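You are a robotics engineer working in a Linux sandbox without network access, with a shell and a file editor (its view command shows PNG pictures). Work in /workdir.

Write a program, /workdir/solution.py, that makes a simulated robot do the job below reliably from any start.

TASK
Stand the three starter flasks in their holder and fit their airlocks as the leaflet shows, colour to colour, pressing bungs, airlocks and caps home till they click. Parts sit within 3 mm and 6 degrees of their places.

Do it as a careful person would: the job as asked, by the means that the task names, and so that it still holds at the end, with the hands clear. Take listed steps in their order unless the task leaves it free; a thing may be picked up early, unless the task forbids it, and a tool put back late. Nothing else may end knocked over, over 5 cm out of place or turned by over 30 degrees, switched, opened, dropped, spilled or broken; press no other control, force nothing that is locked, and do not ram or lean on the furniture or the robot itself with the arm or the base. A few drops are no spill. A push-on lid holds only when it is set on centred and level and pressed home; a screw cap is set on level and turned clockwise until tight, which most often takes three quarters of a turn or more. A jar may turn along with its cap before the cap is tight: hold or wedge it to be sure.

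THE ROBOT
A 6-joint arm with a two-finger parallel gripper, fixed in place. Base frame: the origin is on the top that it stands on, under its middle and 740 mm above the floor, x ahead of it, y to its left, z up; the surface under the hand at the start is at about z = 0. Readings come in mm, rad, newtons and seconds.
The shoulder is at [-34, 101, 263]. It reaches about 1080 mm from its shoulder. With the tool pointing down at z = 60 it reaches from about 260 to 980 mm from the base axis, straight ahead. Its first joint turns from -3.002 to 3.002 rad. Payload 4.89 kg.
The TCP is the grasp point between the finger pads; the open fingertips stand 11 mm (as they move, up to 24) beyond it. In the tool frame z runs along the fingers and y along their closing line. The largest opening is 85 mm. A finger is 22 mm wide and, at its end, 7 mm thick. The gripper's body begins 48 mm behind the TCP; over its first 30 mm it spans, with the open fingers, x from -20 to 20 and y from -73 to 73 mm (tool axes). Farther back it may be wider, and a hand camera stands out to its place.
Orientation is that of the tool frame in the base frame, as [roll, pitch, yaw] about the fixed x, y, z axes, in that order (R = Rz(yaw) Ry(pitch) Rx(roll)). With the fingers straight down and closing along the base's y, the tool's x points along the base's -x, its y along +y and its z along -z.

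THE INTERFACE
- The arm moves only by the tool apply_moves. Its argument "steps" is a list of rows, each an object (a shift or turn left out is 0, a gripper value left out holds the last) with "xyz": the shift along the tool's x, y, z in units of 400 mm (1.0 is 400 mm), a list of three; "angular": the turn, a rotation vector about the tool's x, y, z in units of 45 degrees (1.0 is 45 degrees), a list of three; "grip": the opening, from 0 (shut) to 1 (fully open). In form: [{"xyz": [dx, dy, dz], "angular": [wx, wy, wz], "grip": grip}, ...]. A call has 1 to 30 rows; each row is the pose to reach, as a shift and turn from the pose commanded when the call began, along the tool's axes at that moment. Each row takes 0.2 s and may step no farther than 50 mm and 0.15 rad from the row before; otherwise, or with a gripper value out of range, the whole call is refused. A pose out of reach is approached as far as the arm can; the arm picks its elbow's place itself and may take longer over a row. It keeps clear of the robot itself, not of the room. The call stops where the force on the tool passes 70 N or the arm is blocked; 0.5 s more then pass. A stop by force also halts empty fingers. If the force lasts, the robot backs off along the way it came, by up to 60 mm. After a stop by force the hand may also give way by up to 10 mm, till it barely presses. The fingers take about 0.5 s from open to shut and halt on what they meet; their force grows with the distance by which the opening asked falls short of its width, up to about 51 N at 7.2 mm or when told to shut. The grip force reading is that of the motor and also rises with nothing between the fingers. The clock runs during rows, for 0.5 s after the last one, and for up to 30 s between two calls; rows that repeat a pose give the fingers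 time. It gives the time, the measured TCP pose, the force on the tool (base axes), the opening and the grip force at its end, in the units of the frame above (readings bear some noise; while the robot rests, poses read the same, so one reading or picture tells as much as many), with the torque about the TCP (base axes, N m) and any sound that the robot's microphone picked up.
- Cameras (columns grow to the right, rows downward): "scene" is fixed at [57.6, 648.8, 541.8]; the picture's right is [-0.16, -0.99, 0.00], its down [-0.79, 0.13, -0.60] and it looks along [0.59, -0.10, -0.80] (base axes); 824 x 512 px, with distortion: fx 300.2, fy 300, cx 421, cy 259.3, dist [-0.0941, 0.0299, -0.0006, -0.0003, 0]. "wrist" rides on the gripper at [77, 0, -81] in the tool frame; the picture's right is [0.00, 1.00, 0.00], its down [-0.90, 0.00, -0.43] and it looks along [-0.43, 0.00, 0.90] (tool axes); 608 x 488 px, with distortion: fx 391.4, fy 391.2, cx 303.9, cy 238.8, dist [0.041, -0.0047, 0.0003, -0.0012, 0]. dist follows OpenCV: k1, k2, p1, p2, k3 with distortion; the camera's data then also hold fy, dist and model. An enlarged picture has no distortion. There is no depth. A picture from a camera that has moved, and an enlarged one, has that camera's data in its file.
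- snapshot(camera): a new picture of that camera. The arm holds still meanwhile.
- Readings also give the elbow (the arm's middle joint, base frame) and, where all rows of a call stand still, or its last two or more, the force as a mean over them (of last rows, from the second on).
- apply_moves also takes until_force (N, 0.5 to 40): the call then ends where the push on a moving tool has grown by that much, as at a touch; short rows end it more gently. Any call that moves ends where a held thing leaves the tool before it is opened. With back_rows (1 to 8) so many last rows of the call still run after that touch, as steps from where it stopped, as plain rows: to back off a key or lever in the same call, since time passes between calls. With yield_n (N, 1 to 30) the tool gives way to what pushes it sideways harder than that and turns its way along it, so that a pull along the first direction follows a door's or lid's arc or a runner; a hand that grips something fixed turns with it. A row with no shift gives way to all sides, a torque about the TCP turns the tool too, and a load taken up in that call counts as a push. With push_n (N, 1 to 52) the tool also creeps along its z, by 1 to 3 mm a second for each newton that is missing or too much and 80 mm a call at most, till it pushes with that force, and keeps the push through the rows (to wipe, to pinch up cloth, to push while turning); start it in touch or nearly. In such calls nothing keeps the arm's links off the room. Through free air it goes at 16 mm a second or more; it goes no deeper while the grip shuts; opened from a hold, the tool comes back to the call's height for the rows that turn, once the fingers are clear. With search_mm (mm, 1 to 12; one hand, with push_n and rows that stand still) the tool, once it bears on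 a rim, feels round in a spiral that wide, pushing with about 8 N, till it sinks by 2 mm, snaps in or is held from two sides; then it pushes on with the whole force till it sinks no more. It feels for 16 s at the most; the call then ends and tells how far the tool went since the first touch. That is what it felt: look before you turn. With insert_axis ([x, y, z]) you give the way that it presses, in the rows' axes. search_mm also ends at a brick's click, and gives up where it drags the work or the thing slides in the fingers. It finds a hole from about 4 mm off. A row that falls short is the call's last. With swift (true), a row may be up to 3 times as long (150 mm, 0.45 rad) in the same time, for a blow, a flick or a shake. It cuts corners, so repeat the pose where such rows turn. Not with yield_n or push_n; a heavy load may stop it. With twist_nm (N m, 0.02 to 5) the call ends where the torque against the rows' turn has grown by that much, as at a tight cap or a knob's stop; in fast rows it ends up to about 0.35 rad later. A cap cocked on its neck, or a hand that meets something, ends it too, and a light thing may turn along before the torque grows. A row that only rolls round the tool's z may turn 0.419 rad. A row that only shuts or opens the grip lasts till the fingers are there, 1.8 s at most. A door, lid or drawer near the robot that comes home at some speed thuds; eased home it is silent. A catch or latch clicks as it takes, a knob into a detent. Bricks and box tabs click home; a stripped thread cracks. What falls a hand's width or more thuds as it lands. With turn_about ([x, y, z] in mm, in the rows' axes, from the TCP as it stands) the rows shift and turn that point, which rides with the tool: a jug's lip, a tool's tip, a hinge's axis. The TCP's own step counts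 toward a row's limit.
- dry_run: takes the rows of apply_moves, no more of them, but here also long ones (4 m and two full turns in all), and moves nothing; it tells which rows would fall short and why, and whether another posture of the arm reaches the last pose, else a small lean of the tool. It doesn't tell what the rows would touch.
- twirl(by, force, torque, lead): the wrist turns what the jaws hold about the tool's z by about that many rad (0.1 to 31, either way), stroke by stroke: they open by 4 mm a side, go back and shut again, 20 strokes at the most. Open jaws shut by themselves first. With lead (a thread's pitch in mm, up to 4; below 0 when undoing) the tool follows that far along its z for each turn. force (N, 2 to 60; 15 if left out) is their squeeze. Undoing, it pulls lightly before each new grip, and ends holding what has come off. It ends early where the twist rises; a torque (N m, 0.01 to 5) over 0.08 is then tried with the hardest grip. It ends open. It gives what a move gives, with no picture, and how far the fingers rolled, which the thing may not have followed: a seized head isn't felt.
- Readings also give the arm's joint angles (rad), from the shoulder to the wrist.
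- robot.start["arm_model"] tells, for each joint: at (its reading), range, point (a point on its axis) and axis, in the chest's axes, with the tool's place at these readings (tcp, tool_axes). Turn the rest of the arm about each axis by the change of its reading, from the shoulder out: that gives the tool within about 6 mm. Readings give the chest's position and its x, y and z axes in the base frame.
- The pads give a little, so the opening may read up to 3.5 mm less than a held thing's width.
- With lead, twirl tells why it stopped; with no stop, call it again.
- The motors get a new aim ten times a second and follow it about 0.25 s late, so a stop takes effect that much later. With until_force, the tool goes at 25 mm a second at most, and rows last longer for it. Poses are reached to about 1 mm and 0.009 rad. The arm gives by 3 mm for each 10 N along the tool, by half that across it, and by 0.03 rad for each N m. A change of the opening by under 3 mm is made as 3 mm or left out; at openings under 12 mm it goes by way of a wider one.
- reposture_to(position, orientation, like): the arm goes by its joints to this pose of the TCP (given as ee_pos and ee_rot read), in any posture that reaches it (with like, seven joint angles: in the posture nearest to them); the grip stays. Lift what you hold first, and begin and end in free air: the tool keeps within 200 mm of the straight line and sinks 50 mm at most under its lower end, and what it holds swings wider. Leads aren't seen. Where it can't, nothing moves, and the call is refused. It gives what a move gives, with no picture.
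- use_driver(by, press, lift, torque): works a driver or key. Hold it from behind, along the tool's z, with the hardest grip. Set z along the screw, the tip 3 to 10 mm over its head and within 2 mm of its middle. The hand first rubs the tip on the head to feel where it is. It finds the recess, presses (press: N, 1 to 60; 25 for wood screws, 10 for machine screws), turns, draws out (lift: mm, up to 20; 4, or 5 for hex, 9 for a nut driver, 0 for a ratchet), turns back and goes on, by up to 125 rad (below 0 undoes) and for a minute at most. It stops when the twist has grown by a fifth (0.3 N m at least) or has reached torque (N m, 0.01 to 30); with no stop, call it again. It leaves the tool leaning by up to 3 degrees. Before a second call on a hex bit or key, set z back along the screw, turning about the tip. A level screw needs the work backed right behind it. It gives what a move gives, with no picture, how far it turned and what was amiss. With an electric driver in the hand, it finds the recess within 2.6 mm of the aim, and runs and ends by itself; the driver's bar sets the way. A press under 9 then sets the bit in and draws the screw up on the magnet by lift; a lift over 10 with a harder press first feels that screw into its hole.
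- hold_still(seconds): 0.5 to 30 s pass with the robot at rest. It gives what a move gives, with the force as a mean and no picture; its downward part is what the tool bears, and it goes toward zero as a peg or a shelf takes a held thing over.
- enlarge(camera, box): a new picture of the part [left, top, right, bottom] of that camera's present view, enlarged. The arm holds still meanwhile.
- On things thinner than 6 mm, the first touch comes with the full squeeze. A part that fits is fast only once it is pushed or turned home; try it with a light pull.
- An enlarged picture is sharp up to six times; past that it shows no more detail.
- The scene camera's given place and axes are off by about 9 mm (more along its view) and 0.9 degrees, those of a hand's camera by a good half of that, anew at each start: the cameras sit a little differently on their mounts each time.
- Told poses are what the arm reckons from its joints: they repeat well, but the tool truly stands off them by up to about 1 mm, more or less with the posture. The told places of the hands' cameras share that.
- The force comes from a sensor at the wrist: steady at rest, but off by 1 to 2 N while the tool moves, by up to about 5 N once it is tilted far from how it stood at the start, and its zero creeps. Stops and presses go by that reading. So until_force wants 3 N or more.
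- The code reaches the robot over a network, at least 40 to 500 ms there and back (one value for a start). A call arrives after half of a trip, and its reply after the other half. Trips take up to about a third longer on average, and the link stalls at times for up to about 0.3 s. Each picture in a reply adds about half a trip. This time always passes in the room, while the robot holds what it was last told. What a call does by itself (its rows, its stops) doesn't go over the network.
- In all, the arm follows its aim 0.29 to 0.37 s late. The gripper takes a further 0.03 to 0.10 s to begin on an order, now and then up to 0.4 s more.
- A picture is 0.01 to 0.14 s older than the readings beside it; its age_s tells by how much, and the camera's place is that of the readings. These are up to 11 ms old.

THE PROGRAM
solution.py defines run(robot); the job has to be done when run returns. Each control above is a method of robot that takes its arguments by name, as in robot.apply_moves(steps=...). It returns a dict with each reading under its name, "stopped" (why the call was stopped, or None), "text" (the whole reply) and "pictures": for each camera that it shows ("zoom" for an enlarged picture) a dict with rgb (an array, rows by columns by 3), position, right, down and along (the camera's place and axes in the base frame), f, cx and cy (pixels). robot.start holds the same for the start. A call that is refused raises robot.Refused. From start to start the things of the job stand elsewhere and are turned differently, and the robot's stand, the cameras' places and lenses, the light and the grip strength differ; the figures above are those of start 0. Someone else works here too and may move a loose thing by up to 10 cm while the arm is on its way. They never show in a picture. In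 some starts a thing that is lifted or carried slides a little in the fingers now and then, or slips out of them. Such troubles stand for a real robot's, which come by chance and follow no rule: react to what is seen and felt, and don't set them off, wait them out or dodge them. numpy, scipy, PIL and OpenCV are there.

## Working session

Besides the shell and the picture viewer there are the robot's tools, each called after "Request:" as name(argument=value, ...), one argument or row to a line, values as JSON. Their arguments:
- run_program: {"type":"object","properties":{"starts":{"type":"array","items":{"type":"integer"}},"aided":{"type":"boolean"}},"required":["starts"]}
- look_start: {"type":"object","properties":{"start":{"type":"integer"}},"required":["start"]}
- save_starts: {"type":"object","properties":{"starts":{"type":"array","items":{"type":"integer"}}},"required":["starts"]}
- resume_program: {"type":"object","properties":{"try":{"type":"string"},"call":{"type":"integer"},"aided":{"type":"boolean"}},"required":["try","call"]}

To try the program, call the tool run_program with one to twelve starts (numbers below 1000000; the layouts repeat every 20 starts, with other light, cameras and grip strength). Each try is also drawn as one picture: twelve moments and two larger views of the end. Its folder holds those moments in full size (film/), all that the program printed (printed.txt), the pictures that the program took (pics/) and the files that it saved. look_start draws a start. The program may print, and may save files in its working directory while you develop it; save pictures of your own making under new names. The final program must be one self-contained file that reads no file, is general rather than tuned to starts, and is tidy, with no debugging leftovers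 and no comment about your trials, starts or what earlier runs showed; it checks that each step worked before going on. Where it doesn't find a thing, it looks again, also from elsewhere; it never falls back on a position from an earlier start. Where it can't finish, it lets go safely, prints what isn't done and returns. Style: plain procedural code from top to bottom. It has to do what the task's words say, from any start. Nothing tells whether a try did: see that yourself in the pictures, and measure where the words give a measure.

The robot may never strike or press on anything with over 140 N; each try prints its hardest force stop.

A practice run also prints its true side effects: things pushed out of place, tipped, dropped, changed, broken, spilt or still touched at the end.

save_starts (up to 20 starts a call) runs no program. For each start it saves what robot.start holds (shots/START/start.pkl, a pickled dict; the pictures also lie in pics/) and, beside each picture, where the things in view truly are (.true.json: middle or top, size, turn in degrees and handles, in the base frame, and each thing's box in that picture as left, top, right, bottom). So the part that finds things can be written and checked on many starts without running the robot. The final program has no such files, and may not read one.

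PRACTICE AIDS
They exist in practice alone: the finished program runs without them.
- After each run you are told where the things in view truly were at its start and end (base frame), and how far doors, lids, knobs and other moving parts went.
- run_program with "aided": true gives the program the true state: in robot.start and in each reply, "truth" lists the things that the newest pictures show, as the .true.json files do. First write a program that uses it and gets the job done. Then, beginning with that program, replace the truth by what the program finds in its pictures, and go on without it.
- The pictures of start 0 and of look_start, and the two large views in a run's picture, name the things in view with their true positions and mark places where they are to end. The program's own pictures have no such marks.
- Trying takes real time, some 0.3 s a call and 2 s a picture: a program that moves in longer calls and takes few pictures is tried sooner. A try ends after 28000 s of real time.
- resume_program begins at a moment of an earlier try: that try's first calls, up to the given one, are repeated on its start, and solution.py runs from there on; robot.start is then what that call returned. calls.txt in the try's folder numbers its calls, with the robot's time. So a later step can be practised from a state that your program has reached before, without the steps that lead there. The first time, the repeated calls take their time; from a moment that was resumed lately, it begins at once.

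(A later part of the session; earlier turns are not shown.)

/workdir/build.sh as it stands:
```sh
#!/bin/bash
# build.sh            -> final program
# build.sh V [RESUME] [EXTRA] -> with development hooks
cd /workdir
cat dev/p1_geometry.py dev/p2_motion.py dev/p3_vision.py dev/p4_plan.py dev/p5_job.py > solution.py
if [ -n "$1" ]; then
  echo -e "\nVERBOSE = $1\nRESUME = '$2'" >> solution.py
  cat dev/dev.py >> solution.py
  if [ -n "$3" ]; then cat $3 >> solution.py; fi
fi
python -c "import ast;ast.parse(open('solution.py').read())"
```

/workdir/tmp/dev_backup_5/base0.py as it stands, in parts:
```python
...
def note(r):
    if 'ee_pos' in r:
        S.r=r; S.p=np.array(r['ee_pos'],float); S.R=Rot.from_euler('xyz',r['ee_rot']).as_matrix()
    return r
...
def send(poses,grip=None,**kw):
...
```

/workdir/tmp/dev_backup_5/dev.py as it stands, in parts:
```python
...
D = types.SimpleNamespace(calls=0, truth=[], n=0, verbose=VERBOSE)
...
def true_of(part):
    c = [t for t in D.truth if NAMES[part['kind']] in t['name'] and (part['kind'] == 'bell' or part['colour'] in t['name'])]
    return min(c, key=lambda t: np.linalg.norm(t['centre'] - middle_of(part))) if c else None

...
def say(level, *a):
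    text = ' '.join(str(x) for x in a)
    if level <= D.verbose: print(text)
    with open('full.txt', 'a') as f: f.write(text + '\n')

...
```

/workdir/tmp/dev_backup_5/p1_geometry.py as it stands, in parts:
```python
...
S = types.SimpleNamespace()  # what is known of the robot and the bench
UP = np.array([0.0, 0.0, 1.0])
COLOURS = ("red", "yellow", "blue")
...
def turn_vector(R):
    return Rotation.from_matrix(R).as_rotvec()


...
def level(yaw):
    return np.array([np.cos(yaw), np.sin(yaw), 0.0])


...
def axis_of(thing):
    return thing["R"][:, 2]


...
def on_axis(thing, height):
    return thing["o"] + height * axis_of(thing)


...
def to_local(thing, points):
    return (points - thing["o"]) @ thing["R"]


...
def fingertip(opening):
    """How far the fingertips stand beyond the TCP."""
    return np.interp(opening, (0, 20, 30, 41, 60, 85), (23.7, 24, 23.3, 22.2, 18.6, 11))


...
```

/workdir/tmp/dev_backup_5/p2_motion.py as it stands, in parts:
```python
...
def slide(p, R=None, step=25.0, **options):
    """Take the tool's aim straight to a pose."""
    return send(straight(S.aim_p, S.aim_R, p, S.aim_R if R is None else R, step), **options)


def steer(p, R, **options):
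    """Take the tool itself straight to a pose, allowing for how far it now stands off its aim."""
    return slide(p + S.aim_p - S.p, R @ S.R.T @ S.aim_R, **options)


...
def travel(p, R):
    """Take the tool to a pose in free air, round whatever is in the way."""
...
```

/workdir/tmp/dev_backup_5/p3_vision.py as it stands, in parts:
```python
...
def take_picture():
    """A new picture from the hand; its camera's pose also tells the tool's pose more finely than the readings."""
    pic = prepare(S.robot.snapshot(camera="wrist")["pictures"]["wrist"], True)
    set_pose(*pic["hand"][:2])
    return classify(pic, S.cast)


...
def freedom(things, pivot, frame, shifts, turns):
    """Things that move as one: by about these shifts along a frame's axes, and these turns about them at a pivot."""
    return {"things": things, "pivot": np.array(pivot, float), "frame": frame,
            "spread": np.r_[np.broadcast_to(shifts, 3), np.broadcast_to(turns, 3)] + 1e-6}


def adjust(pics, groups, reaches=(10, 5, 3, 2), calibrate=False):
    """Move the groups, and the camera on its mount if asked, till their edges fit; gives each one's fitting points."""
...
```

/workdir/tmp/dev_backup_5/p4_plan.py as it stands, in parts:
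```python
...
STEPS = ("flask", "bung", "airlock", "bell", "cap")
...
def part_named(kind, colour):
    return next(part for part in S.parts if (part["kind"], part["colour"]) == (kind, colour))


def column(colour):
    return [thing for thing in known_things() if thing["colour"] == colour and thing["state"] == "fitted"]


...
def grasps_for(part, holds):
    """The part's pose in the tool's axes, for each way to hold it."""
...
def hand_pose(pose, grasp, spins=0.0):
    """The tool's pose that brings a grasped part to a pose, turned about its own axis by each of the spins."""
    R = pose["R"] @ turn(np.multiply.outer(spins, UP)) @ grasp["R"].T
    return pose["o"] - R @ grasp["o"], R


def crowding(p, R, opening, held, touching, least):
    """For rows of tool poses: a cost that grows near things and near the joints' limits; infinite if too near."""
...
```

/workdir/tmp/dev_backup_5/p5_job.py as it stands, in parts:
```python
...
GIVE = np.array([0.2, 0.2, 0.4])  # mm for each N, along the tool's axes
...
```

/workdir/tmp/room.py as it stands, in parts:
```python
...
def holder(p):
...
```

View /workdir/tmp/a.png

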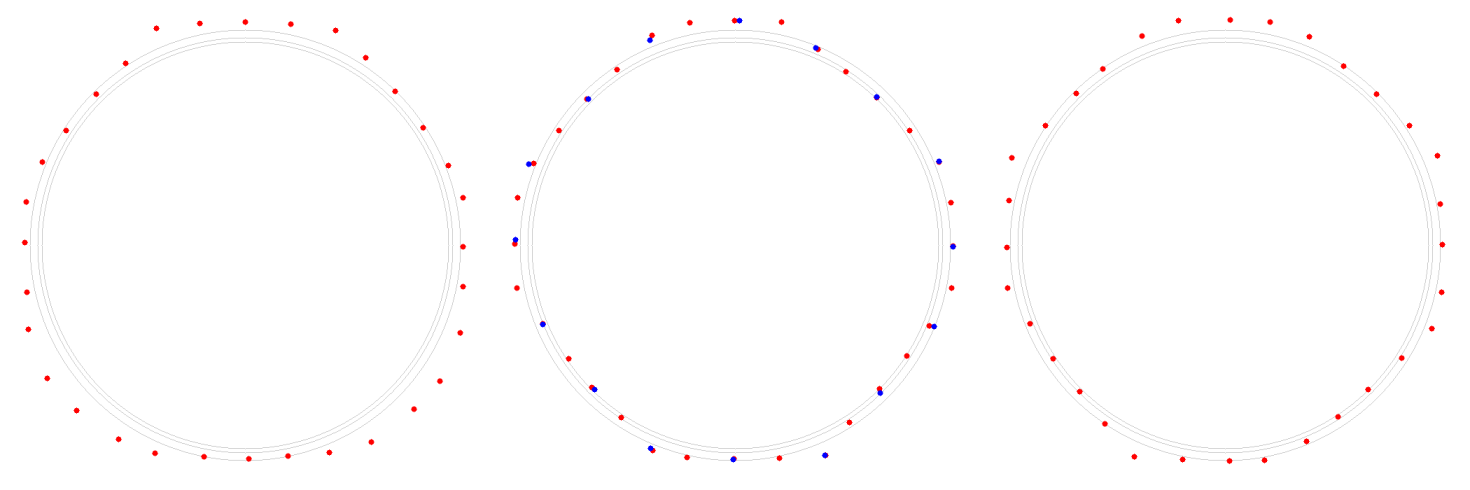

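```bash
cd /workdir; for r in 055_start48 056_start46; do echo $r; cat runs/${r}/printed.txt | cut -c1-190 | head -40; done; grep -h "END yellow" runs/06[0126]*/full.txt | cut -c1-110
```

```text
055_start48
1 0 yaw 11.5 h 0.59 axis [2.97 2.9 ] 4.15 mid [ 3.33  2.86 78.07] true [ 2.5  3.5 79. ] 5 [5.0, 152.0]
1 1 yaw 13.5 h 0.25 axis [2.88 2.81] 4.02 mid [ 3.34  2.92 78.08] true [ 2.5  3.5 78. ] 5 [5.0, 152.0]
1 2 yaw 14.5 h 0.26 axis [2.74 3.  ] 4.06 mid [ 3.3   3.07 77.88] true [ 2.5  3.5 78. ] 5 [5.0, 152.0]
1 3 yaw 15.5 h 0.47 axis [2.73 3.36] 4.33 mid [ 3.31  3.26 78.64] true [ 2.5  3.5 78. ] 5 [5.0, 152.0]
1 4 yaw 17.5 h 0.95 axis [3.19 2.78] 4.24 mid [ 3.51  2.69 78.41] true [ 3.5  2.5 79. ] 5 [5.0, 152.0]
1 5 yaw 18.5 h 0.49 axis [2.85 3.17] 4.26 mid [ 3.35  3.12 78.23] true [ 2.5  3.5 79. ] 5 [5.0, 152.0]
1 6 yaw 19.5 h 0.68 axis [3.12 2.95] 4.29 mid [ 3.26  2.74 78.32] true [ 2.5  2.5 79. ] 5 [5.0, 152.0]
1 7 yaw 21.5 h 1.21 axis [3.02 3.13] 4.35 mid [ 3.18  2.87 78.83] true [ 2.5  2.5 79. ] 5 [6.0, 153.0]
1 8 yaw 0.0 h 1.06 axis [3.14 3.5 ] 4.70 mid [ 3.11  3.2  79.61] true [ 2.5  3.5 80. ] 5 [6.0, 153.0]
1 9 yaw 1.0 h 1.67 axis [2.92 3.16] 4.30 mid [ 2.9   2.7  79.71] true [ 2.5  2.5 80. ] 5 [6.0, 153.0]
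1 10 yaw 3.0 h 1.57 axis [3.23 3.37] 4.67 mid [ 3.23  2.83 79.6 ] true [ 2.5  2.5 80. ] 5 [6.0, 153.0]
1 11 yaw 4.0 h 1.47 axis [3.17 3.11] 4.44 mid [ 3.02  2.71 79.85] true [ 2.5  2.5 79. ] 5 [6.0, 153.0]
1 12 yaw 6.0 h 0.91 axis [3.17 3.4 ] 4.65 mid [ 2.88  3.19 78.8 ] true [ 2.5  3.5 79. ] 5 [6.0, 153.0]
1 13 yaw 7.0 h 0.78 axis [3.18 2.86] 4.27 mid [ 2.85  2.75 78.38] true [ 2.5  2.5 79. ] 5 [5.0, 153.0]
1 14 yaw 9.0 h 0.71 axis [3.45 2.86] 4.49 mid [ 3.21  3.14 78.79] true [ 2.5  2.5 79. ] 5 [5.0, 153.0]
1 15 yaw 10.0 h 0.52 axis [3.17 2.94] 4.32 mid [ 3.32  3.04 78.73] true [ 2.5  2.5 79. ] 5 [5.0, 153.0]
1 16 yaw 11.0 h 0.17 axis [3.12 2.95] 4.30 mid [ 3.37  2.87 78.51] true [ 2.5  3.5 79. ] 5 [5.0, 152.0]
-1 0 yaw 11.0 h 2.23 axis [-3.6  -4.81] 6.01 mid [-3.16 -4.42 80.32] true [-3.5 -4.5 79. ] 6 [5.0, 153.0]
-1 1 yaw 9.0 h 2.75 axis [-3.2  -5.95] 6.76 mid [-2.01 -5.16 80.53] true [-2.5 -5.5 80. ] 7 [4.0, 155.0]
-1 2 yaw 5.0 h 2.09 axis [-6.35 -4.18] 7.61 mid [-5.28 -3.13 79.72] true [-5.5 -2.5 80. ] 8 [3.0, 156.0]
-1 3 yaw 3.0 h 5.60 axis [-1.38 -3.57] 3.83 mid [-1.04 -2.14 83.7 ] true [-1.5 -2.5 82. ] 4 [8.0, 156.0]
-1 4 yaw 1.0 h 3.02 axis [-4.23 -4.54] 6.21 mid [-3.73 -4.28 81.01] true [-3.5 -4.5 80. ] 7 [5.0, 155.0]
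-1 5 yaw 20.5 h 3.64 axis [-3.69 -5.14] 6.33 mid [-2.89 -4.61 80.63] true [-3.5 -4.5 79. ] 7 [4.0, 155.0]
-1 6 yaw 18.5 h 3.08 axis [-4.3 -4.3] 6.08 mid [-3.04 -3.8  80.98] true [-3.5 -4.5 79. ] 6 [4.0, 154.0]
-1 7 yaw 1.0 h 2.31 axis [-4.04 -4.41] 5.98 mid [-3.34 -3.68 80.7 ] true [-3.5 -3.5 80. ] 6 [6.0, 154.0]
-1 8 yaw 18.5 h -12.46 axis [-0.46 -2.01] 2.06 mid [-4.22  0.29 66.87] true [-3.5 -4.5 79. ] 6 [4.0, 154.0]
-1 9 yaw 15.5 h -12.93 axis [-2.68 -2.55] 3.70 mid [-5.8  -0.92 66.09] true [-3.5 -3.5 79. ] 6 [5.0, 154.0]
-1 10 yaw 14.5 h -13.29 axis [-2.4  -3.74] 4.44 mid [-5.04 -1.08 65.56] true [-3.5 -3.5 79. ] 6 [4.0, 154.0]
-1 11 yaw 15.5 h -13.13 axis [-2.57 -2.77] 3.78 mid [-4.58 -1.85 66.27] true [  6.5 -11.5  82. ] 12 [2.0, 161.0]
-1 12 yaw 17.5 h -12.53 axis [-3.18 -3.15] 4.47 mid [-2.45 -0.67 66.46] true [ 12.4 -15.5  83. ] 18 [3.0, 163.0]
-1 13 yaw 17.5 h -9.59 axis [-3.24 -2.67] 4.20 mid [-3.03 -0.79 70.48] true [ 26.4 -20.5  83. ] 31 [-3.0, 169.0]
-1 14 yaw 16.5 h 20.51 axis [-3.2  -3.04] 4.42 mid [-3.51 -2.22 98.34] true [ 17.5 -13.5  83. ] 23 [0.0, 167.0]
-1 15 yaw 15.5 h -1.02 axis [-2.47 -1.96] 3.16 mid [-4.66  2.33 76.98] true [ 17.5 -14.5  83. ] 23 [0.0, 167.0]
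-1 16 yaw 13.5 h 9.14 axis [-3.14 -2.43] 3.97 mid [-3.98  0.46 87.29] true [ 19.5 -11.5  84. ] 21 [-2.0, 169.0]
056_start46
  plan yellow airlock: lean -90 lowest 52 cost 0+5 open 51.5 away [ -2.3 -18.4  67.5]
  plan bell: lean -0 lowest 33 cost 0+0 open 39.5 away [ 0. -0. 70.]
  SEARCH red flask 86
    87 t167.1 n1  p [305.4 263.6 301.5] off [0.1 0.1 0.3] F [-0.2 -1.   0.7] T [0.17, -0.03, -0.01] w 0.0  
    89 t169.4 n6  p [420.8 267.9 218.6] off [ 0.2 -0.2 -0.2] F [-0.4 -0.1 -1.1] T [-0.01, -0.03, 0.01] w 0.0  
  plan yellow airlock: lean -90 lowest 52 cost 0+5 open 51.5 away [ -2.3 -18.4  67.5]
  plan bell: lean -0 lowest 33 cost 0+0 open 39.5 away [ 0. -0. 70.]
  plan: none for red flask
  plan: none for red flask
  plan red flask: lean -90 lowest 101 cost 54+86 open 44 away [-18.8  39.5  54.6]
== aside red flask red call 90 t 169.4 cpu 4
  plan red flask: lean -90 lowest 101 cost 54+86 open 44 away [-18.8  39.5  54.6]
    91 t178.6 n23  p [143.6 216.1  88.8] off [-0.3 -0.6 -0.2] F [ 0.4 -1.2  1.9] T [0.28, 0.13, 0.03] w 44.0  
  look 92: moved 2.9 [red flask est [204.8 179.8  31.1] tilt 100.3 err [-3.2  1.8  0.1] true tilt 101 z [-24.0, 86.0]]
    93 t179.9 n2  p [152.2 198.1  62.1] off [-0.1  0.2 -0.5] F [ 0.2 -1.2  1.7] T [0.28, 0.11, 0.03] w 44.0  
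    94 t182.0 n2 {'until_force': 8} p [161.  178.4  35.6] off [0.1 0.2 0.8] F [-1.3  0.2  6. ] T [0.37, 0.21, 0.04] w 44.0  
    95 t183.1 n1  p [161.1 178.1  35.4] off [ 0.2 -0.1  0.6] F [ 0.  -1.3  6.3] T [0.24, 0.06, 0.02] w 35.5  
    96 t184.4 n3  p [160.5 177.9  80.6] off [-0.4 -0.3 -0.2] F [ 0.2 -1.1 -1.1] T [0.26, 0.32, 0.03] w 35.5 h [271.5 194.5  88.7]  
    97 t190.6 n25  p [376.  254.1 156.9] off [ 0.1  0.2 -0.7] F [ 0.1 -2.5 -2.6] T [0.13, -0.02, -0.06] w 35.5 h [372.6 240.8  45.3]  
  load 98: shift [-0.7 -0.1  0.6] turn [-0.   0.1  0.1] [red flask est [372.2 240.9 113.4] tilt 0.3 err [0.2 1.9 0.4] true tilt 1 z [42.0, 183.0]]
    99 t192.0 n2  p [376.3 253.1 125.9] off [ 0.1 -0.  -0.2] F [ 0.4 -2.4 -2. ] T [0.23, -0.05, -0.11] w 35.5 h [371.9 238.5  13.6]  
    100 t193.5 n1 {'until_force': 4} p [376.4 254.4 114.2] off [0. 0. 0.] F [ 0.9 -2.4  0.8] T [0.12, 0.03, -0.12] w 35.5 h [372.6 239.3   2. ]  stopped in row 1: the force on the tool chang
    101 t194.6 n1  p [376.4 254.4 114.2] off [0. 0. 0.] F [ 0.6 -2.5  0.5] T [0.13, -0.03, -0.13] w 52.9  
    102 t196.3 n5  p [394.  321.9 114.3] off [-0.5 -0.1  0.1] F [ 0.7 -3.   0.8] T [0.16, -0.03, -0.17] w 52.9  
  look 103: moved 1.0 [red flask est [372.9 240.8  70. ] tilt 0.0 err [-0.1  2.8  0. ] true tilt 0 z [0.0, 140.0]]
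  done [red flask est [372.9 240.8  70. ] tilt 0.0 err [-0.1  2.8  0. ] true tilt 0 z [0.0, 140.0]]
  plan yellow airlock: lean -90 lowest 52 cost 0+5 open 51.5 away [ -2.3 -18.4  67.5]
  plan bell: lean -0 lowest 33 cost 0+0 open 39.5 away [ 0. -0. 70.]
  plan red flask: lean -0 lowest 113 cost 0+6 open 53 away [-0.  0. 70.]
== fit red flask red call 103 t 196.3 cpu 7
  plan red flask: lean -0 lowest 113 cost 0+6 open 53 away [-0.  0. 70.]
    104 t201.9 n17  p [372.5 240.6 205.9] off [-0.4 -0.2  0.1] F [-0.4 -0.5 -0.1] T [0.07, -0.07, -0.02] w 52.9  
  look 105: moved 2.0 [red flask est [372.8 238.8  70. ] tilt 0.0 err [-0.2  0.8  0. ] true tilt 0 z [0.0, 140.0]]
    106 t203.2 n2  p [372.9 238.4 171.3] off [-0.5 -0.7  0.5] F [ 0.1 -0.2  0.2] T [0.02, -0.01, 0.0] w 52.9  
    107 t205.3 n2 {'until_force': 8} p [372.8 238.5 135.6] off [-0.5 -1.   0.3] F [-0.4 -0.5  0.3] T [0.06, -0.09, -0.04] w 52.9  
    108 t206.8 n1  p [372.6 238.5 135.8] off [-0.7 -1.   0.5] F [-0.7 -1.1  1.2] T [0.05, -0.04, -0.04] w 35.5  
    109 t208.2 n3  p [372.6 239.  181.6] off [-0.7 -0.5  0.3] F [-0.4  0.2 -3.5] T [-0.04, -0.06, -0.02] w 35.5 h [372.  239.6  45.8]  
    110 t210.8 n9  p [141.4 430.3 188.8] off [-1.  -1.2  1. ] F [ 0.  -0.4 -2.6] T [0.04, -0.01, -0.02] w 35.5 h [141.2 431.5  53. ]  
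  load 111: shift [-0.2 -0.1 -0.4] turn [ 0.1 -0.2  0. ] [red flask est [141.1 430.8 123.3] tilt 0.4 err [-0.9 -0.2  0.3] true tilt 0 z [53.0, 194.0]]
    112 t212.2 n2  p [144.2 431.7 162.4] off [ 0.2 -1.1  0.9] F [-0.3 -0.3 -2.7] T [0.03, -0.07, -0.03] w 35.5 h [144.3 432.1  27. ]  
END yellow tilt 5 [5.0, 152.0] centre in holder [ 3.   1.5 79. ] est [ 3.5  0.9 78.4]
END yellow tilt 5 [5.0, 153.0] centre in holder [ 3.   2.2 79. ] est [ 2.7  1.5 77.7]
END yellow tilt 5 [4.0, 153.0] centre in holder [ 3.9  2.4 79. ] est [ 3.1  2.4 78.4]
END yellow tilt 5 [4.0, 153.0] centre in holder [ 3.1  3.1 79. ] est [ 3.5  3.2 78.5]
END yellow tilt 5 [4.0, 154.0] centre in holder [ 3.6  1.5 79. ] est [ 1.9 -0.3 76.4]
END yellow tilt 5 [4.0, 153.0] centre in holder [ 4.5  2.3 78. ] est [ 4.3  2.1 77.2]
END yellow tilt 4 [4.0, 153.0] centre in holder [ 2.3  2.2 78. ] est [ 2.6  1.7 77.9]
END yellow tilt 4 [4.0, 153.0] centre in holder [ 3.6  2.5 78. ] est [ 3.2  2.1 77.7]
END yellow tilt 4 [5.0, 152.0] centre in holder [ 1.8  3.1 78. ] est [ 3.3  2.3 78. ]
END yellow tilt 4 [4.0, 153.0] centre in holder [ 3.4  2.5 78. ] est [ 3.1  1.4 78.8]
END yellow tilt 4 [5.0, 152.0] centre in holder [ 2.6  2.  78. ] est [ 3.2  1.6 78.3]
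END yellow tilt 4 [4.0, 153.0] centre in holder [ 2.4  2.6 78. ] est [ 3.   1.2 78.6]
END yellow tilt 4 [4.0, 153.0] centre in holder [ 2.3  2.2 78. ] est [ 3.   1.2 78.5]
END yellow tilt 5 [5.0, 152.0] centre in holder [ 3.2  2.6 79. ] est [ 3.5  1.6 78.6]
END yellow tilt 4 [4.0, 153.0] centre in holder [ 4.6  2.  78. ] est [ 3.7  1.5 77.9]
END yellow tilt 4 [4.0, 153.0] centre in holder [ 3.4  1.9 78. ] est [ 2.2  1.2 79.1]
END yellow tilt 4 [5.0, 152.0] centre in holder [ 2.6  0.6 78. ] est [ 2.6  1.6 78.5]
END yellow tilt 4 [5.0, 152.0] centre in holder [ 2.7  2.9 78. ] est [ 2.4  1.4 78.4]
END yellow tilt 4 [5.0, 152.0] centre in holder [ 4.5  2.2 78. ] est [ 4.4  0.9 79. ]
END yellow tilt 5 [5.0, 152.0] centre in holder [ 3.5  2.  79. ] est [ 3.3  2.7 78.5]
END yellow tilt 4 [4.0, 153.0] centre in holder [ 4.3  1.1 78. ] est [ 3.5  1.1 78.3]
END yellow tilt 4 [5.0, 152.0] centre in holder [ 3.8  1.9 78. ] est [ 2.4  2.8 78.6]
END yellow tilt 4 [5.0, 152.0] centre in holder [ 3.3  2.4 78. ] est [ 2.9  2.  77.7]
END yellow tilt 4 [4.0, 152.0] centre in holder [ 3.6  2.1 78. ] est [ 3.9  1.6 78.8]
END yellow tilt 5 [4.0, 153.0] centre in holder [ 3.8  2.8 78. ] est [ 2.5  2.1 78.6]
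END yellow tilt 4 [5.0, 152.0] centre in holder [ 2.2  2.1 78. ] est [ 3.2  2.5 77.8]
END yellow tilt 4 [4.0, 152.0] centre in holder [ 4.6  2.  78. ] est [ 3.   1.1 78.5]
END yellow tilt 4 [5.0, 152.0] centre in holder [ 2.4  1.4 78. ] est [ 2.8  1.5 78.6]
END yellow tilt 5 [4.0, 153.0] centre in holder [ 4.1  1.4 79. ] est [ 4.   0.3 78.4]
END yellow tilt 4 [5.0, 152.0] centre in holder [ 4.9  1.4 78. ] est [ 4.2  0.4 78.6]
END yellow tilt 4 [5.0, 152.0] centre in holder [ 3.8  2.5 78. ] est [ 3.3  0.4 78.4]
END yellow tilt 4 [4.0, 153.0] centre in holder [ 4.1  0.4 78. ] est [ 4.2  0.2 78.5]
END yellow tilt 4 [5.0, 152.0] centre in holder [ 3.3  2.2 78. ] est [ 2.9  1.5 78.2]
END yellow tilt 4 [4.0, 153.0] centre in holder [ 4.1  2.  78. ] est [ 3.8  1.2 78.2]
END yellow tilt 4 [5.0, 152.0] centre in holder [ 2.2  1.7 78. ] est [ 3.1  1.1 77.3]
END yellow tilt 4 [5.0, 152.0] centre in holder [ 3.9  2.6 78. ] est [ 3.   1.6 78.1]
END yellow tilt 4 [4.0, 153.0] centre in holder [ 3.2  2.5 78. ] est [ 3.   2.5 78.4]
END yellow tilt 4 [5.0, 152.0] centre in holder [ 4.2  2.5 78. ] est [ 3.7  1.3 78.4]
END yellow tilt 5 [5.0, 152.0] centre in holder [ 3.9  0.5 79. ] est [ 4.2  1.  78.8]
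END yellow tilt 4 [5.0, 152.0] centre in holder [ 3.6  0.1 78. ] est [ 3.8  0.2 78. ]
END yellow tilt 4 [4.0, 153.0] centre in holder [ 4.4  1.6 78. ] est [ 3.5  1.4 79. ]
END yellow tilt 4 [4.0, 152.0] centre in holder [ 4.2  3.  78. ] est [ 4.   1.1 78.4]
END yellow tilt 4 [5.0, 152.0] centre in holder [ 3.6  1.3 78. ] est [ 5.3  0.2 78.3]
END yellow tilt 4 [4.0, 153.0] centre in holder [ 4.9  1.4 78. ] est [ 3.5  1.9 78.3]
```

```bash
cd /workdir; grep '^==' runs/066_start123/full.txt | head -12; cat > tmp/x_rock.py <<'E'

def push_with(v, rest):
    return slide(S.aim_p + S.R @ (GIVE * ((S.force - rest - v) @ S.R)))

def measure(part, tag, rest):
    pics = [take_picture()]
    adjust(pics, [freedom(column('yellow'), part['o'], np.eye(3), (1.5, 1.5, 1), (0.03, 0.03, 0))], (6, 3, 2, 2))
    t = true_of(part)
    H = S.holder
    say(0, tag, 'F', ((S.force - rest) @ H['R']).round(), 'tcp', to_local(H, S.p), 'axis', np.degrees(axis_of(part) @ H['R'])[:2], 'true', to_local(H, np.array(t['centre'])).round(1), t['tilt'], t['foot_top_z'], t['yaw'], S.reply.get('heard') or '', (S.reply['stopped'] or '')[:30])

def experiment():
    np.set_printoptions(precision=2)
    part = part_named('flask', 'yellow')
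    H = S.holder
    narrow = H['R'] @ level(0.77)
    side = np.cross(UP, narrow)
    bung = part_named('bung', 'yellow')
    seat = dict(bung, R=np.eye(3), o=on_axis(bung, 32) - 32 * UP - 8 * narrow)
    push = grasps_for(bung, [(38, 32, 0, (0,), 0)])[0]
    spins = np.arange(48) * np.pi / 24
    p, R = hand_pose(seat, push, spins)
    p = p + (23.7 - fingertip(38)) * UP
    cost = crowding(p + 3 * UP, R, 0, None, [part, bung], 2) + 300 * (1 - abs(R[:, :, 1] @ narrow))
    i = np.argmin(cost); p, R = p[i], R[i]
    S.opening = 0.0
    travel(p + 30 * UP, R)
    rest = S.force
    measure(part, 'free', rest)
    steer(p - 8 * UP, R, until_force=5)
    for f in (15, 30, 45, 55, 58):
        push_with(f * UP, rest)
    measure(part, 58, rest)
    for bias in (8, 14):
        for k in range(2):
            push_with(58 * UP + bias * narrow, rest)
        measure(part, f'bias {bias}', rest)
        for amp in (3, 5, 8):
            c = S.aim_p.copy()
            send([(c + amp * s * side, S.aim_R) for s in [1, 1, -1, -1] * 7 + [0, 0]])
            measure(part, f'rock {amp}', rest)
            for k in range(2):
                push_with(58 * UP + bias * narrow, rest)
            measure(part, f'  after', rest)
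        for amp in (3, 5):
            c = S.aim_p.copy()
            send([(c + amp * (np.cos(a) * side + np.sin(a) * narrow), S.aim_R) for a in np.arange(28) * np.pi / 3] + [(c, S.aim_R)] * 2)
            measure(part, f'circle {amp}', rest)
            for k in range(2):
                push_with(58 * UP + bias * narrow, rest)
            measure(part, f'  after', rest)
    for f in (40, 20, 5):
        push_with(f * UP, rest)
    slide(S.p + 20 * UP)
    measure(part, 'free', rest)
E
```

```text
== aside blue airlock blue call 20 t 26.4 cpu 22
== fit blue flask blue call 34 t 71.6 cpu 26
== fit yellow flask yellow call 53 t 107.3 cpu 28
== fit red flask red call 73 t 144.4 cpu 30
== fit blue bung blue call 90 t 171.7 cpu 31
== fit yellow bung yellow call 107 t 196.9 cpu 32
== fit red bung red call 125 t 223.2 cpu 33
== fit blue airlock blue call 143 t 250.4 cpu 34
== fit yellow airlock yellow call 162 t 280.9 cpu 37
== fit red airlock red call 181 t 315.8 cpu 41
== fit bell blue call 199 t 350.5 cpu 43
== fit bell yellow call 214 t 373.4 cpu 43
```

```bash
cd /workdir; ./build.sh 0 /workdir/runs/066_start123/log/c0125.pkl tmp/x_rock.py
```

```text
(no output)
```

Request:
resume_program(
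  try="066_start123",
  call=125,
  aided=true,
)

```text
start 123: the program ran to its end; ended at 339 s after 70 calls; force stops 0; side effects: none; picture: runs/067_start123/film.png
truly, at the start (base frame, mm): red taped flask middle [322.0, 475.0, 70.0], turned -90.0 degrees; white airlock bell middle [324.0, 753.0, 21.0], turned 43.0 degrees; yellow taped flask middle [42.0, 406.0, 70.0], turned 128.0 degrees; white airlock bell middle [95.0, 698.0, 21.0], turned 109.0 degrees; blue taped flask middle [75.0, 220.0, 70.0], turned -52.0 degrees; white airlock bell middle [342.0, 707.0, 21.0], turned -31.0 degrees; red bung middle [134.0, 807.0, 16.0], turned -111.0 degrees; red banded airlock middle [-160.0, 856.0, 17.0], turned 125.0 degrees; red dust cap middle [84.0, 532.0, 6.0], turned 19.0 degrees; yellow bung middle [237.0, 810.0, 16.0], turned 20.0 degrees; yellow banded airlock middle [-12.0, 569.0, 17.0], turned 172.0 degrees; yellow dust cap middle [368.0, 625.0, 6.0], turned 26.0 degrees; blue bung middle [149.0, 720.0, 16.0], turned -104.0 degrees; blue banded airlock middle [193.0, 609.0, 25.0], turned -94.0 degrees; blue dust cap middle [110.0, 879.0, 6.0], turned 166.0 degrees; airlock leaflet middle [-141.0, 490.0, 133.0], turned 90.0 degrees
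truly, at the end (base frame, mm): red taped flask middle [194.0, 382.0, 76.0], turned -90.0 degrees; white airlock bell middle [324.0, 753.0, 21.0], turned 43.0 degrees; yellow taped flask middle [191.0, 493.0, 78.0], turned 126.0 degrees; white airlock bell middle [95.0, 698.0, 21.0], turned 109.0 degrees; blue taped flask middle [194.0, 598.0, 76.0], turned -104.0 degrees; white airlock bell middle [342.0, 707.0, 21.0], turned -31.0 degrees; red bung middle [134.0, 807.0, 16.0], turned -111.0 degrees; red banded airlock middle [-160.0, 856.0, 17.0], turned 125.0 degrees; red dust cap middle [84.0, 532.0, 6.0], turned 19.0 degrees; yellow bung middle [187.0, 497.0, 144.0], turned 12.0 degrees; yellow banded airlock middle [-12.0, 569.0, 17.0], turned 172.0 degrees; yellow dust cap middle [368.0, 625.0, 6.0], turned 26.0 degrees; blue bung middle [194.0, 598.0, 142.0], turned -118.0 degrees; blue banded airlock middle [387.0, 236.0, 17.0], turned 120.0 degrees; blue dust cap middle [110.0, 879.0, 6.0], turned 166.0 degrees; airlock leaflet middle [-141.0, 490.0, 133.0], turned 90.0 degrees
.0, 152.0] 126.0  
rock 3 F [ 3.  6. 56.] tcp [  1.72   1.31 184.8 ] axis [3.1  3.33] true [ 3.9  2.6 78. ] 4 [5.0, 152.0] 126.0  
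  after F [ 6.  7. 58.] tcp [  1.55   1.7  185.05] axis [3.04 3.42] true [ 3.9  2.6 78. ] 4 [5.0, 152.0] 126.0  
rock 5 F [ 4.  5. 59.] tcp [  1.8    0.75 184.93] axis [3.24 3.12] true [ 3.9  2.6 78. ] 4 [5.0, 152.0] 126.0  
  after F [ 6.  7. 58.] tcp [  1.59   1.2  184.84] axis [3.12 3.3 ] true [ 3.9  2.6 78. ] 4 [5.0, 152.0] 126.0  
rock 8 F [ 6.  6. 56.] tcp [  1.57   1.2  184.82] axis [3.13 3.28] true [ 3.9  2.6 78. ] 4 [5.0, 152.0] 126.0  
  after F [ 6.  6. 58.] tcp [  1.35   1.75 184.78] axis [3.03 3.43] true [ 3.9  2.6 78. ] 4 [5.0, 152.0] 126.0  
circle 3 F [ 6.  7. 58.] tcp [  1.37   1.61 184.85] axis [3.14 3.41] true [ 3.9  2.6 78. ] 4 [5.0, 152.0] 126.0  
  after F [ 6.  7. 58.] tcp [  1.28   1.71 184.86] axis [3.11 3.44] true [ 3.9  2.6 78. ] 4 [5.0, 152.0] 126.0  
circle 5 F [ 6.  6. 58.] tcp [  1.35   1.7  184.84] axis [3.05 3.41] true [ 3.9  2.6 78. ] 4 [5.0, 152.0] 126.0  
  after F [ 6.  6. 58.] tcp [  1.31   1.68 184.8 ] axis [2.99 3.41] true [ 3.9  2.6 78. ] 4 [5.0, 152.0] 126.0  
bias 14 F [ 9.  9. 59.] tcp [  1.11   1.58 184.87] axis [3.02 3.46] true [ 3.9  2.6 78. ] 4 [5.0, 152.0] 126.0  
rock 3 F [ 9.  8. 60.] tcp [  1.19   1.45 184.82] axis [3.02 3.4 ] true [ 3.9  2.6 78. ] 4 [5.0, 152.0] 126.0  
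  after F [12. 10. 57.] tcp [  1.15   1.89 184.91] axis [2.95 3.42] true [ 3.9  2.6 78. ] 4 [5.0, 152.0] 126.0  
rock 5 F [12. 11. 57.] tcp [  1.51   0.99 184.93] axis [3.1  3.27] true [ 3.9  2.6 78. ] 4 [5.0, 152.0] 126.0  
  after F [12. 11. 57.] tcp [  0.85   1.46 184.86] axis [2.96 3.45] true [ 3.9  2.6 78. ] 4 [5.0, 152.0] 126.0  
rock 8 F [11. 10. 57.] tcp [  0.92   1.36 184.93] axis [3.01 3.45] true [ 3.9  2.6 78. ] 4 [5.0, 152.0] 126.0  
  after F [ 7. 10. 60.] tcp [  1.21   1.41 184.82] axis [3.05 3.45] true [ 3.9  2.6 78. ] 4 [5.0, 152.0] 126.0  
circle 3 F [ 8.  9. 60.] tcp [  1.22   1.45 184.84] axis [3.01 3.43] true [ 3.9  2.6 78. ] 4 [5.0, 152.0] 126.0  
  after F [11. 12. 57.] tcp [  0.93   1.39 184.95] axis [3.08 3.46] true [ 3.9  2.6 78. ] 4 [5.0, 152.0] 126.0  
circle 5 F [12. 11. 57.] tcp [  1.09   1.19 184.99] axis [3.14 3.37] true [ 3.9  2.6 78. ] 4 [5.0, 152.0] 126.0  
  after F [11. 12. 58.] tcp [  1.04   1.35 185.02] axis [3.09 3.4 ] true [ 3.9  2.6 78. ] 4 [5.0, 152.0] 126.0  
free F [-0. -0. -0.] tcp [ -0.74   3.76 204.88] axis [3.07 3.48] true [ 3.9  2.6 78. ] 4 [5.0, 152.0] 126.0
```

```bash
cd /workdir; grep -H "the held thi" runs/0[456][0-9]_*/full.txt | grep -v "053_\|055_\|063_" | cut -c1-260 | sed 's/off \[.*\] w/ w/' | head -30; grep -H "slipped" runs/0[456]*/printed.txt | head -30
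```

```text
runs/051_start45/full.txt:    48 t96.0 n9  p [151.1 408.8 224.1]  w 0.0 h [154.6 401.9  86.5]  stopped in row 4: the held thing left the tool; the commande
runs/051_start46/full.txt:    83 t162.1 n9  p [318.  244.3 215.1]  w 0.0 h [318.  242.3  78.8]  stopped in row 4: the held thing left the tool; the commande
runs/061_start64/full.txt:    233 t387.9 n18  p [ 555.7 -454.9  213.1]  w 0.0 h [ 555.2 -455.2  155.8]  stopped in row 7: the held thing left the tool; the commande
runs/061_start66/full.txt:    40 t87.1 n10  p [259.8 488.4 219.2]  w 0.0 h [259.7 488.1  83.3]  stopped in row 6: the held thing left the tool; the commande
runs/061_start69/full.txt:    105 t217.3 n3  p [ 582.4 -211.   182.2]  w 0.0 h [ 582.7 -211.3   46.5]  stopped in row 3: the held thing left the tool; the commande
runs/062_start92/full.txt:    265 t526.2 n3  p [ 299.4 -605.3   71.3]  w 0.0 h [ 298.5 -605.4   45.5]  stopped in row 3: the held thing left the tool; the commande
runs/062_start95/full.txt:    251 t466.7 n14  p [208.6 760.1 278. ]  w 0.0 h [214.4 758.7 218.5] thud stopped in row 7: the held thing left the tool; the commande
runs/062_start99/full.txt:    197 t386.0 n19  p [321.3 268.8 113.1]  w 0.0 h [369.1 299.1  82.1]  stopped in row 5: the held thing left the tool; the commande
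runs/061_start69/printed.txt:blue flask: it slipped from the fingers
runs/062_start92/printed.txt:yellow cap: it slipped from the fingers
```

```bash
cd /workdir; cat > tmp/x_stress.py <<'E'

# practice only: let a few parts go early in their carry, to exercise the recovery
_send = send
def send(poses, **options):
    if not hasattr(D, 'due') and S.parts:
        D.rng = np.random.default_rng(int(abs(S.holder['o'][0] * 1000)) % 9973)
        D.due = [(k, str(D.rng.choice(COLOURS))) for k in D.rng.choice(STEPS, 3, replace=False)]
    key = None if S.held is None else (S.held['kind'], S.held['colour'])
    if key is not None and key in D.due and len(poses) > 6 and not options and S.way_out is None:
        D.due.remove(key)
        k = int(D.rng.integers(1, 6))
        rows = [{"xyz": (S.aim_R.T @ (p - S.aim_p) / 400).tolist(), "angular": (turn_vector(S.aim_R.T @ R) / (np.pi / 4)).tolist(),
                 "grip": 0 if i < k - 1 else min(1, (S.width + 10) / 85)} for i, (p, R) in enumerate(poses[:k + 2])]
        note(S.robot.apply_moves(steps=rows))
        S.aim_p, S.aim_R = poses[k + 1]
        _send([(S.aim_p, S.aim_R)])
        say(0, 'INJECTED', key, D.calls, S.held['o'], S.width)
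        S.reply['stopped'] = 'injected drop'
        S.aim_p, S.aim_R = S.p, S.R
        return False
    return _send(poses, **options)
E
./build.sh 0 "" tmp/x_stress.py
```

```text
(no output)
```

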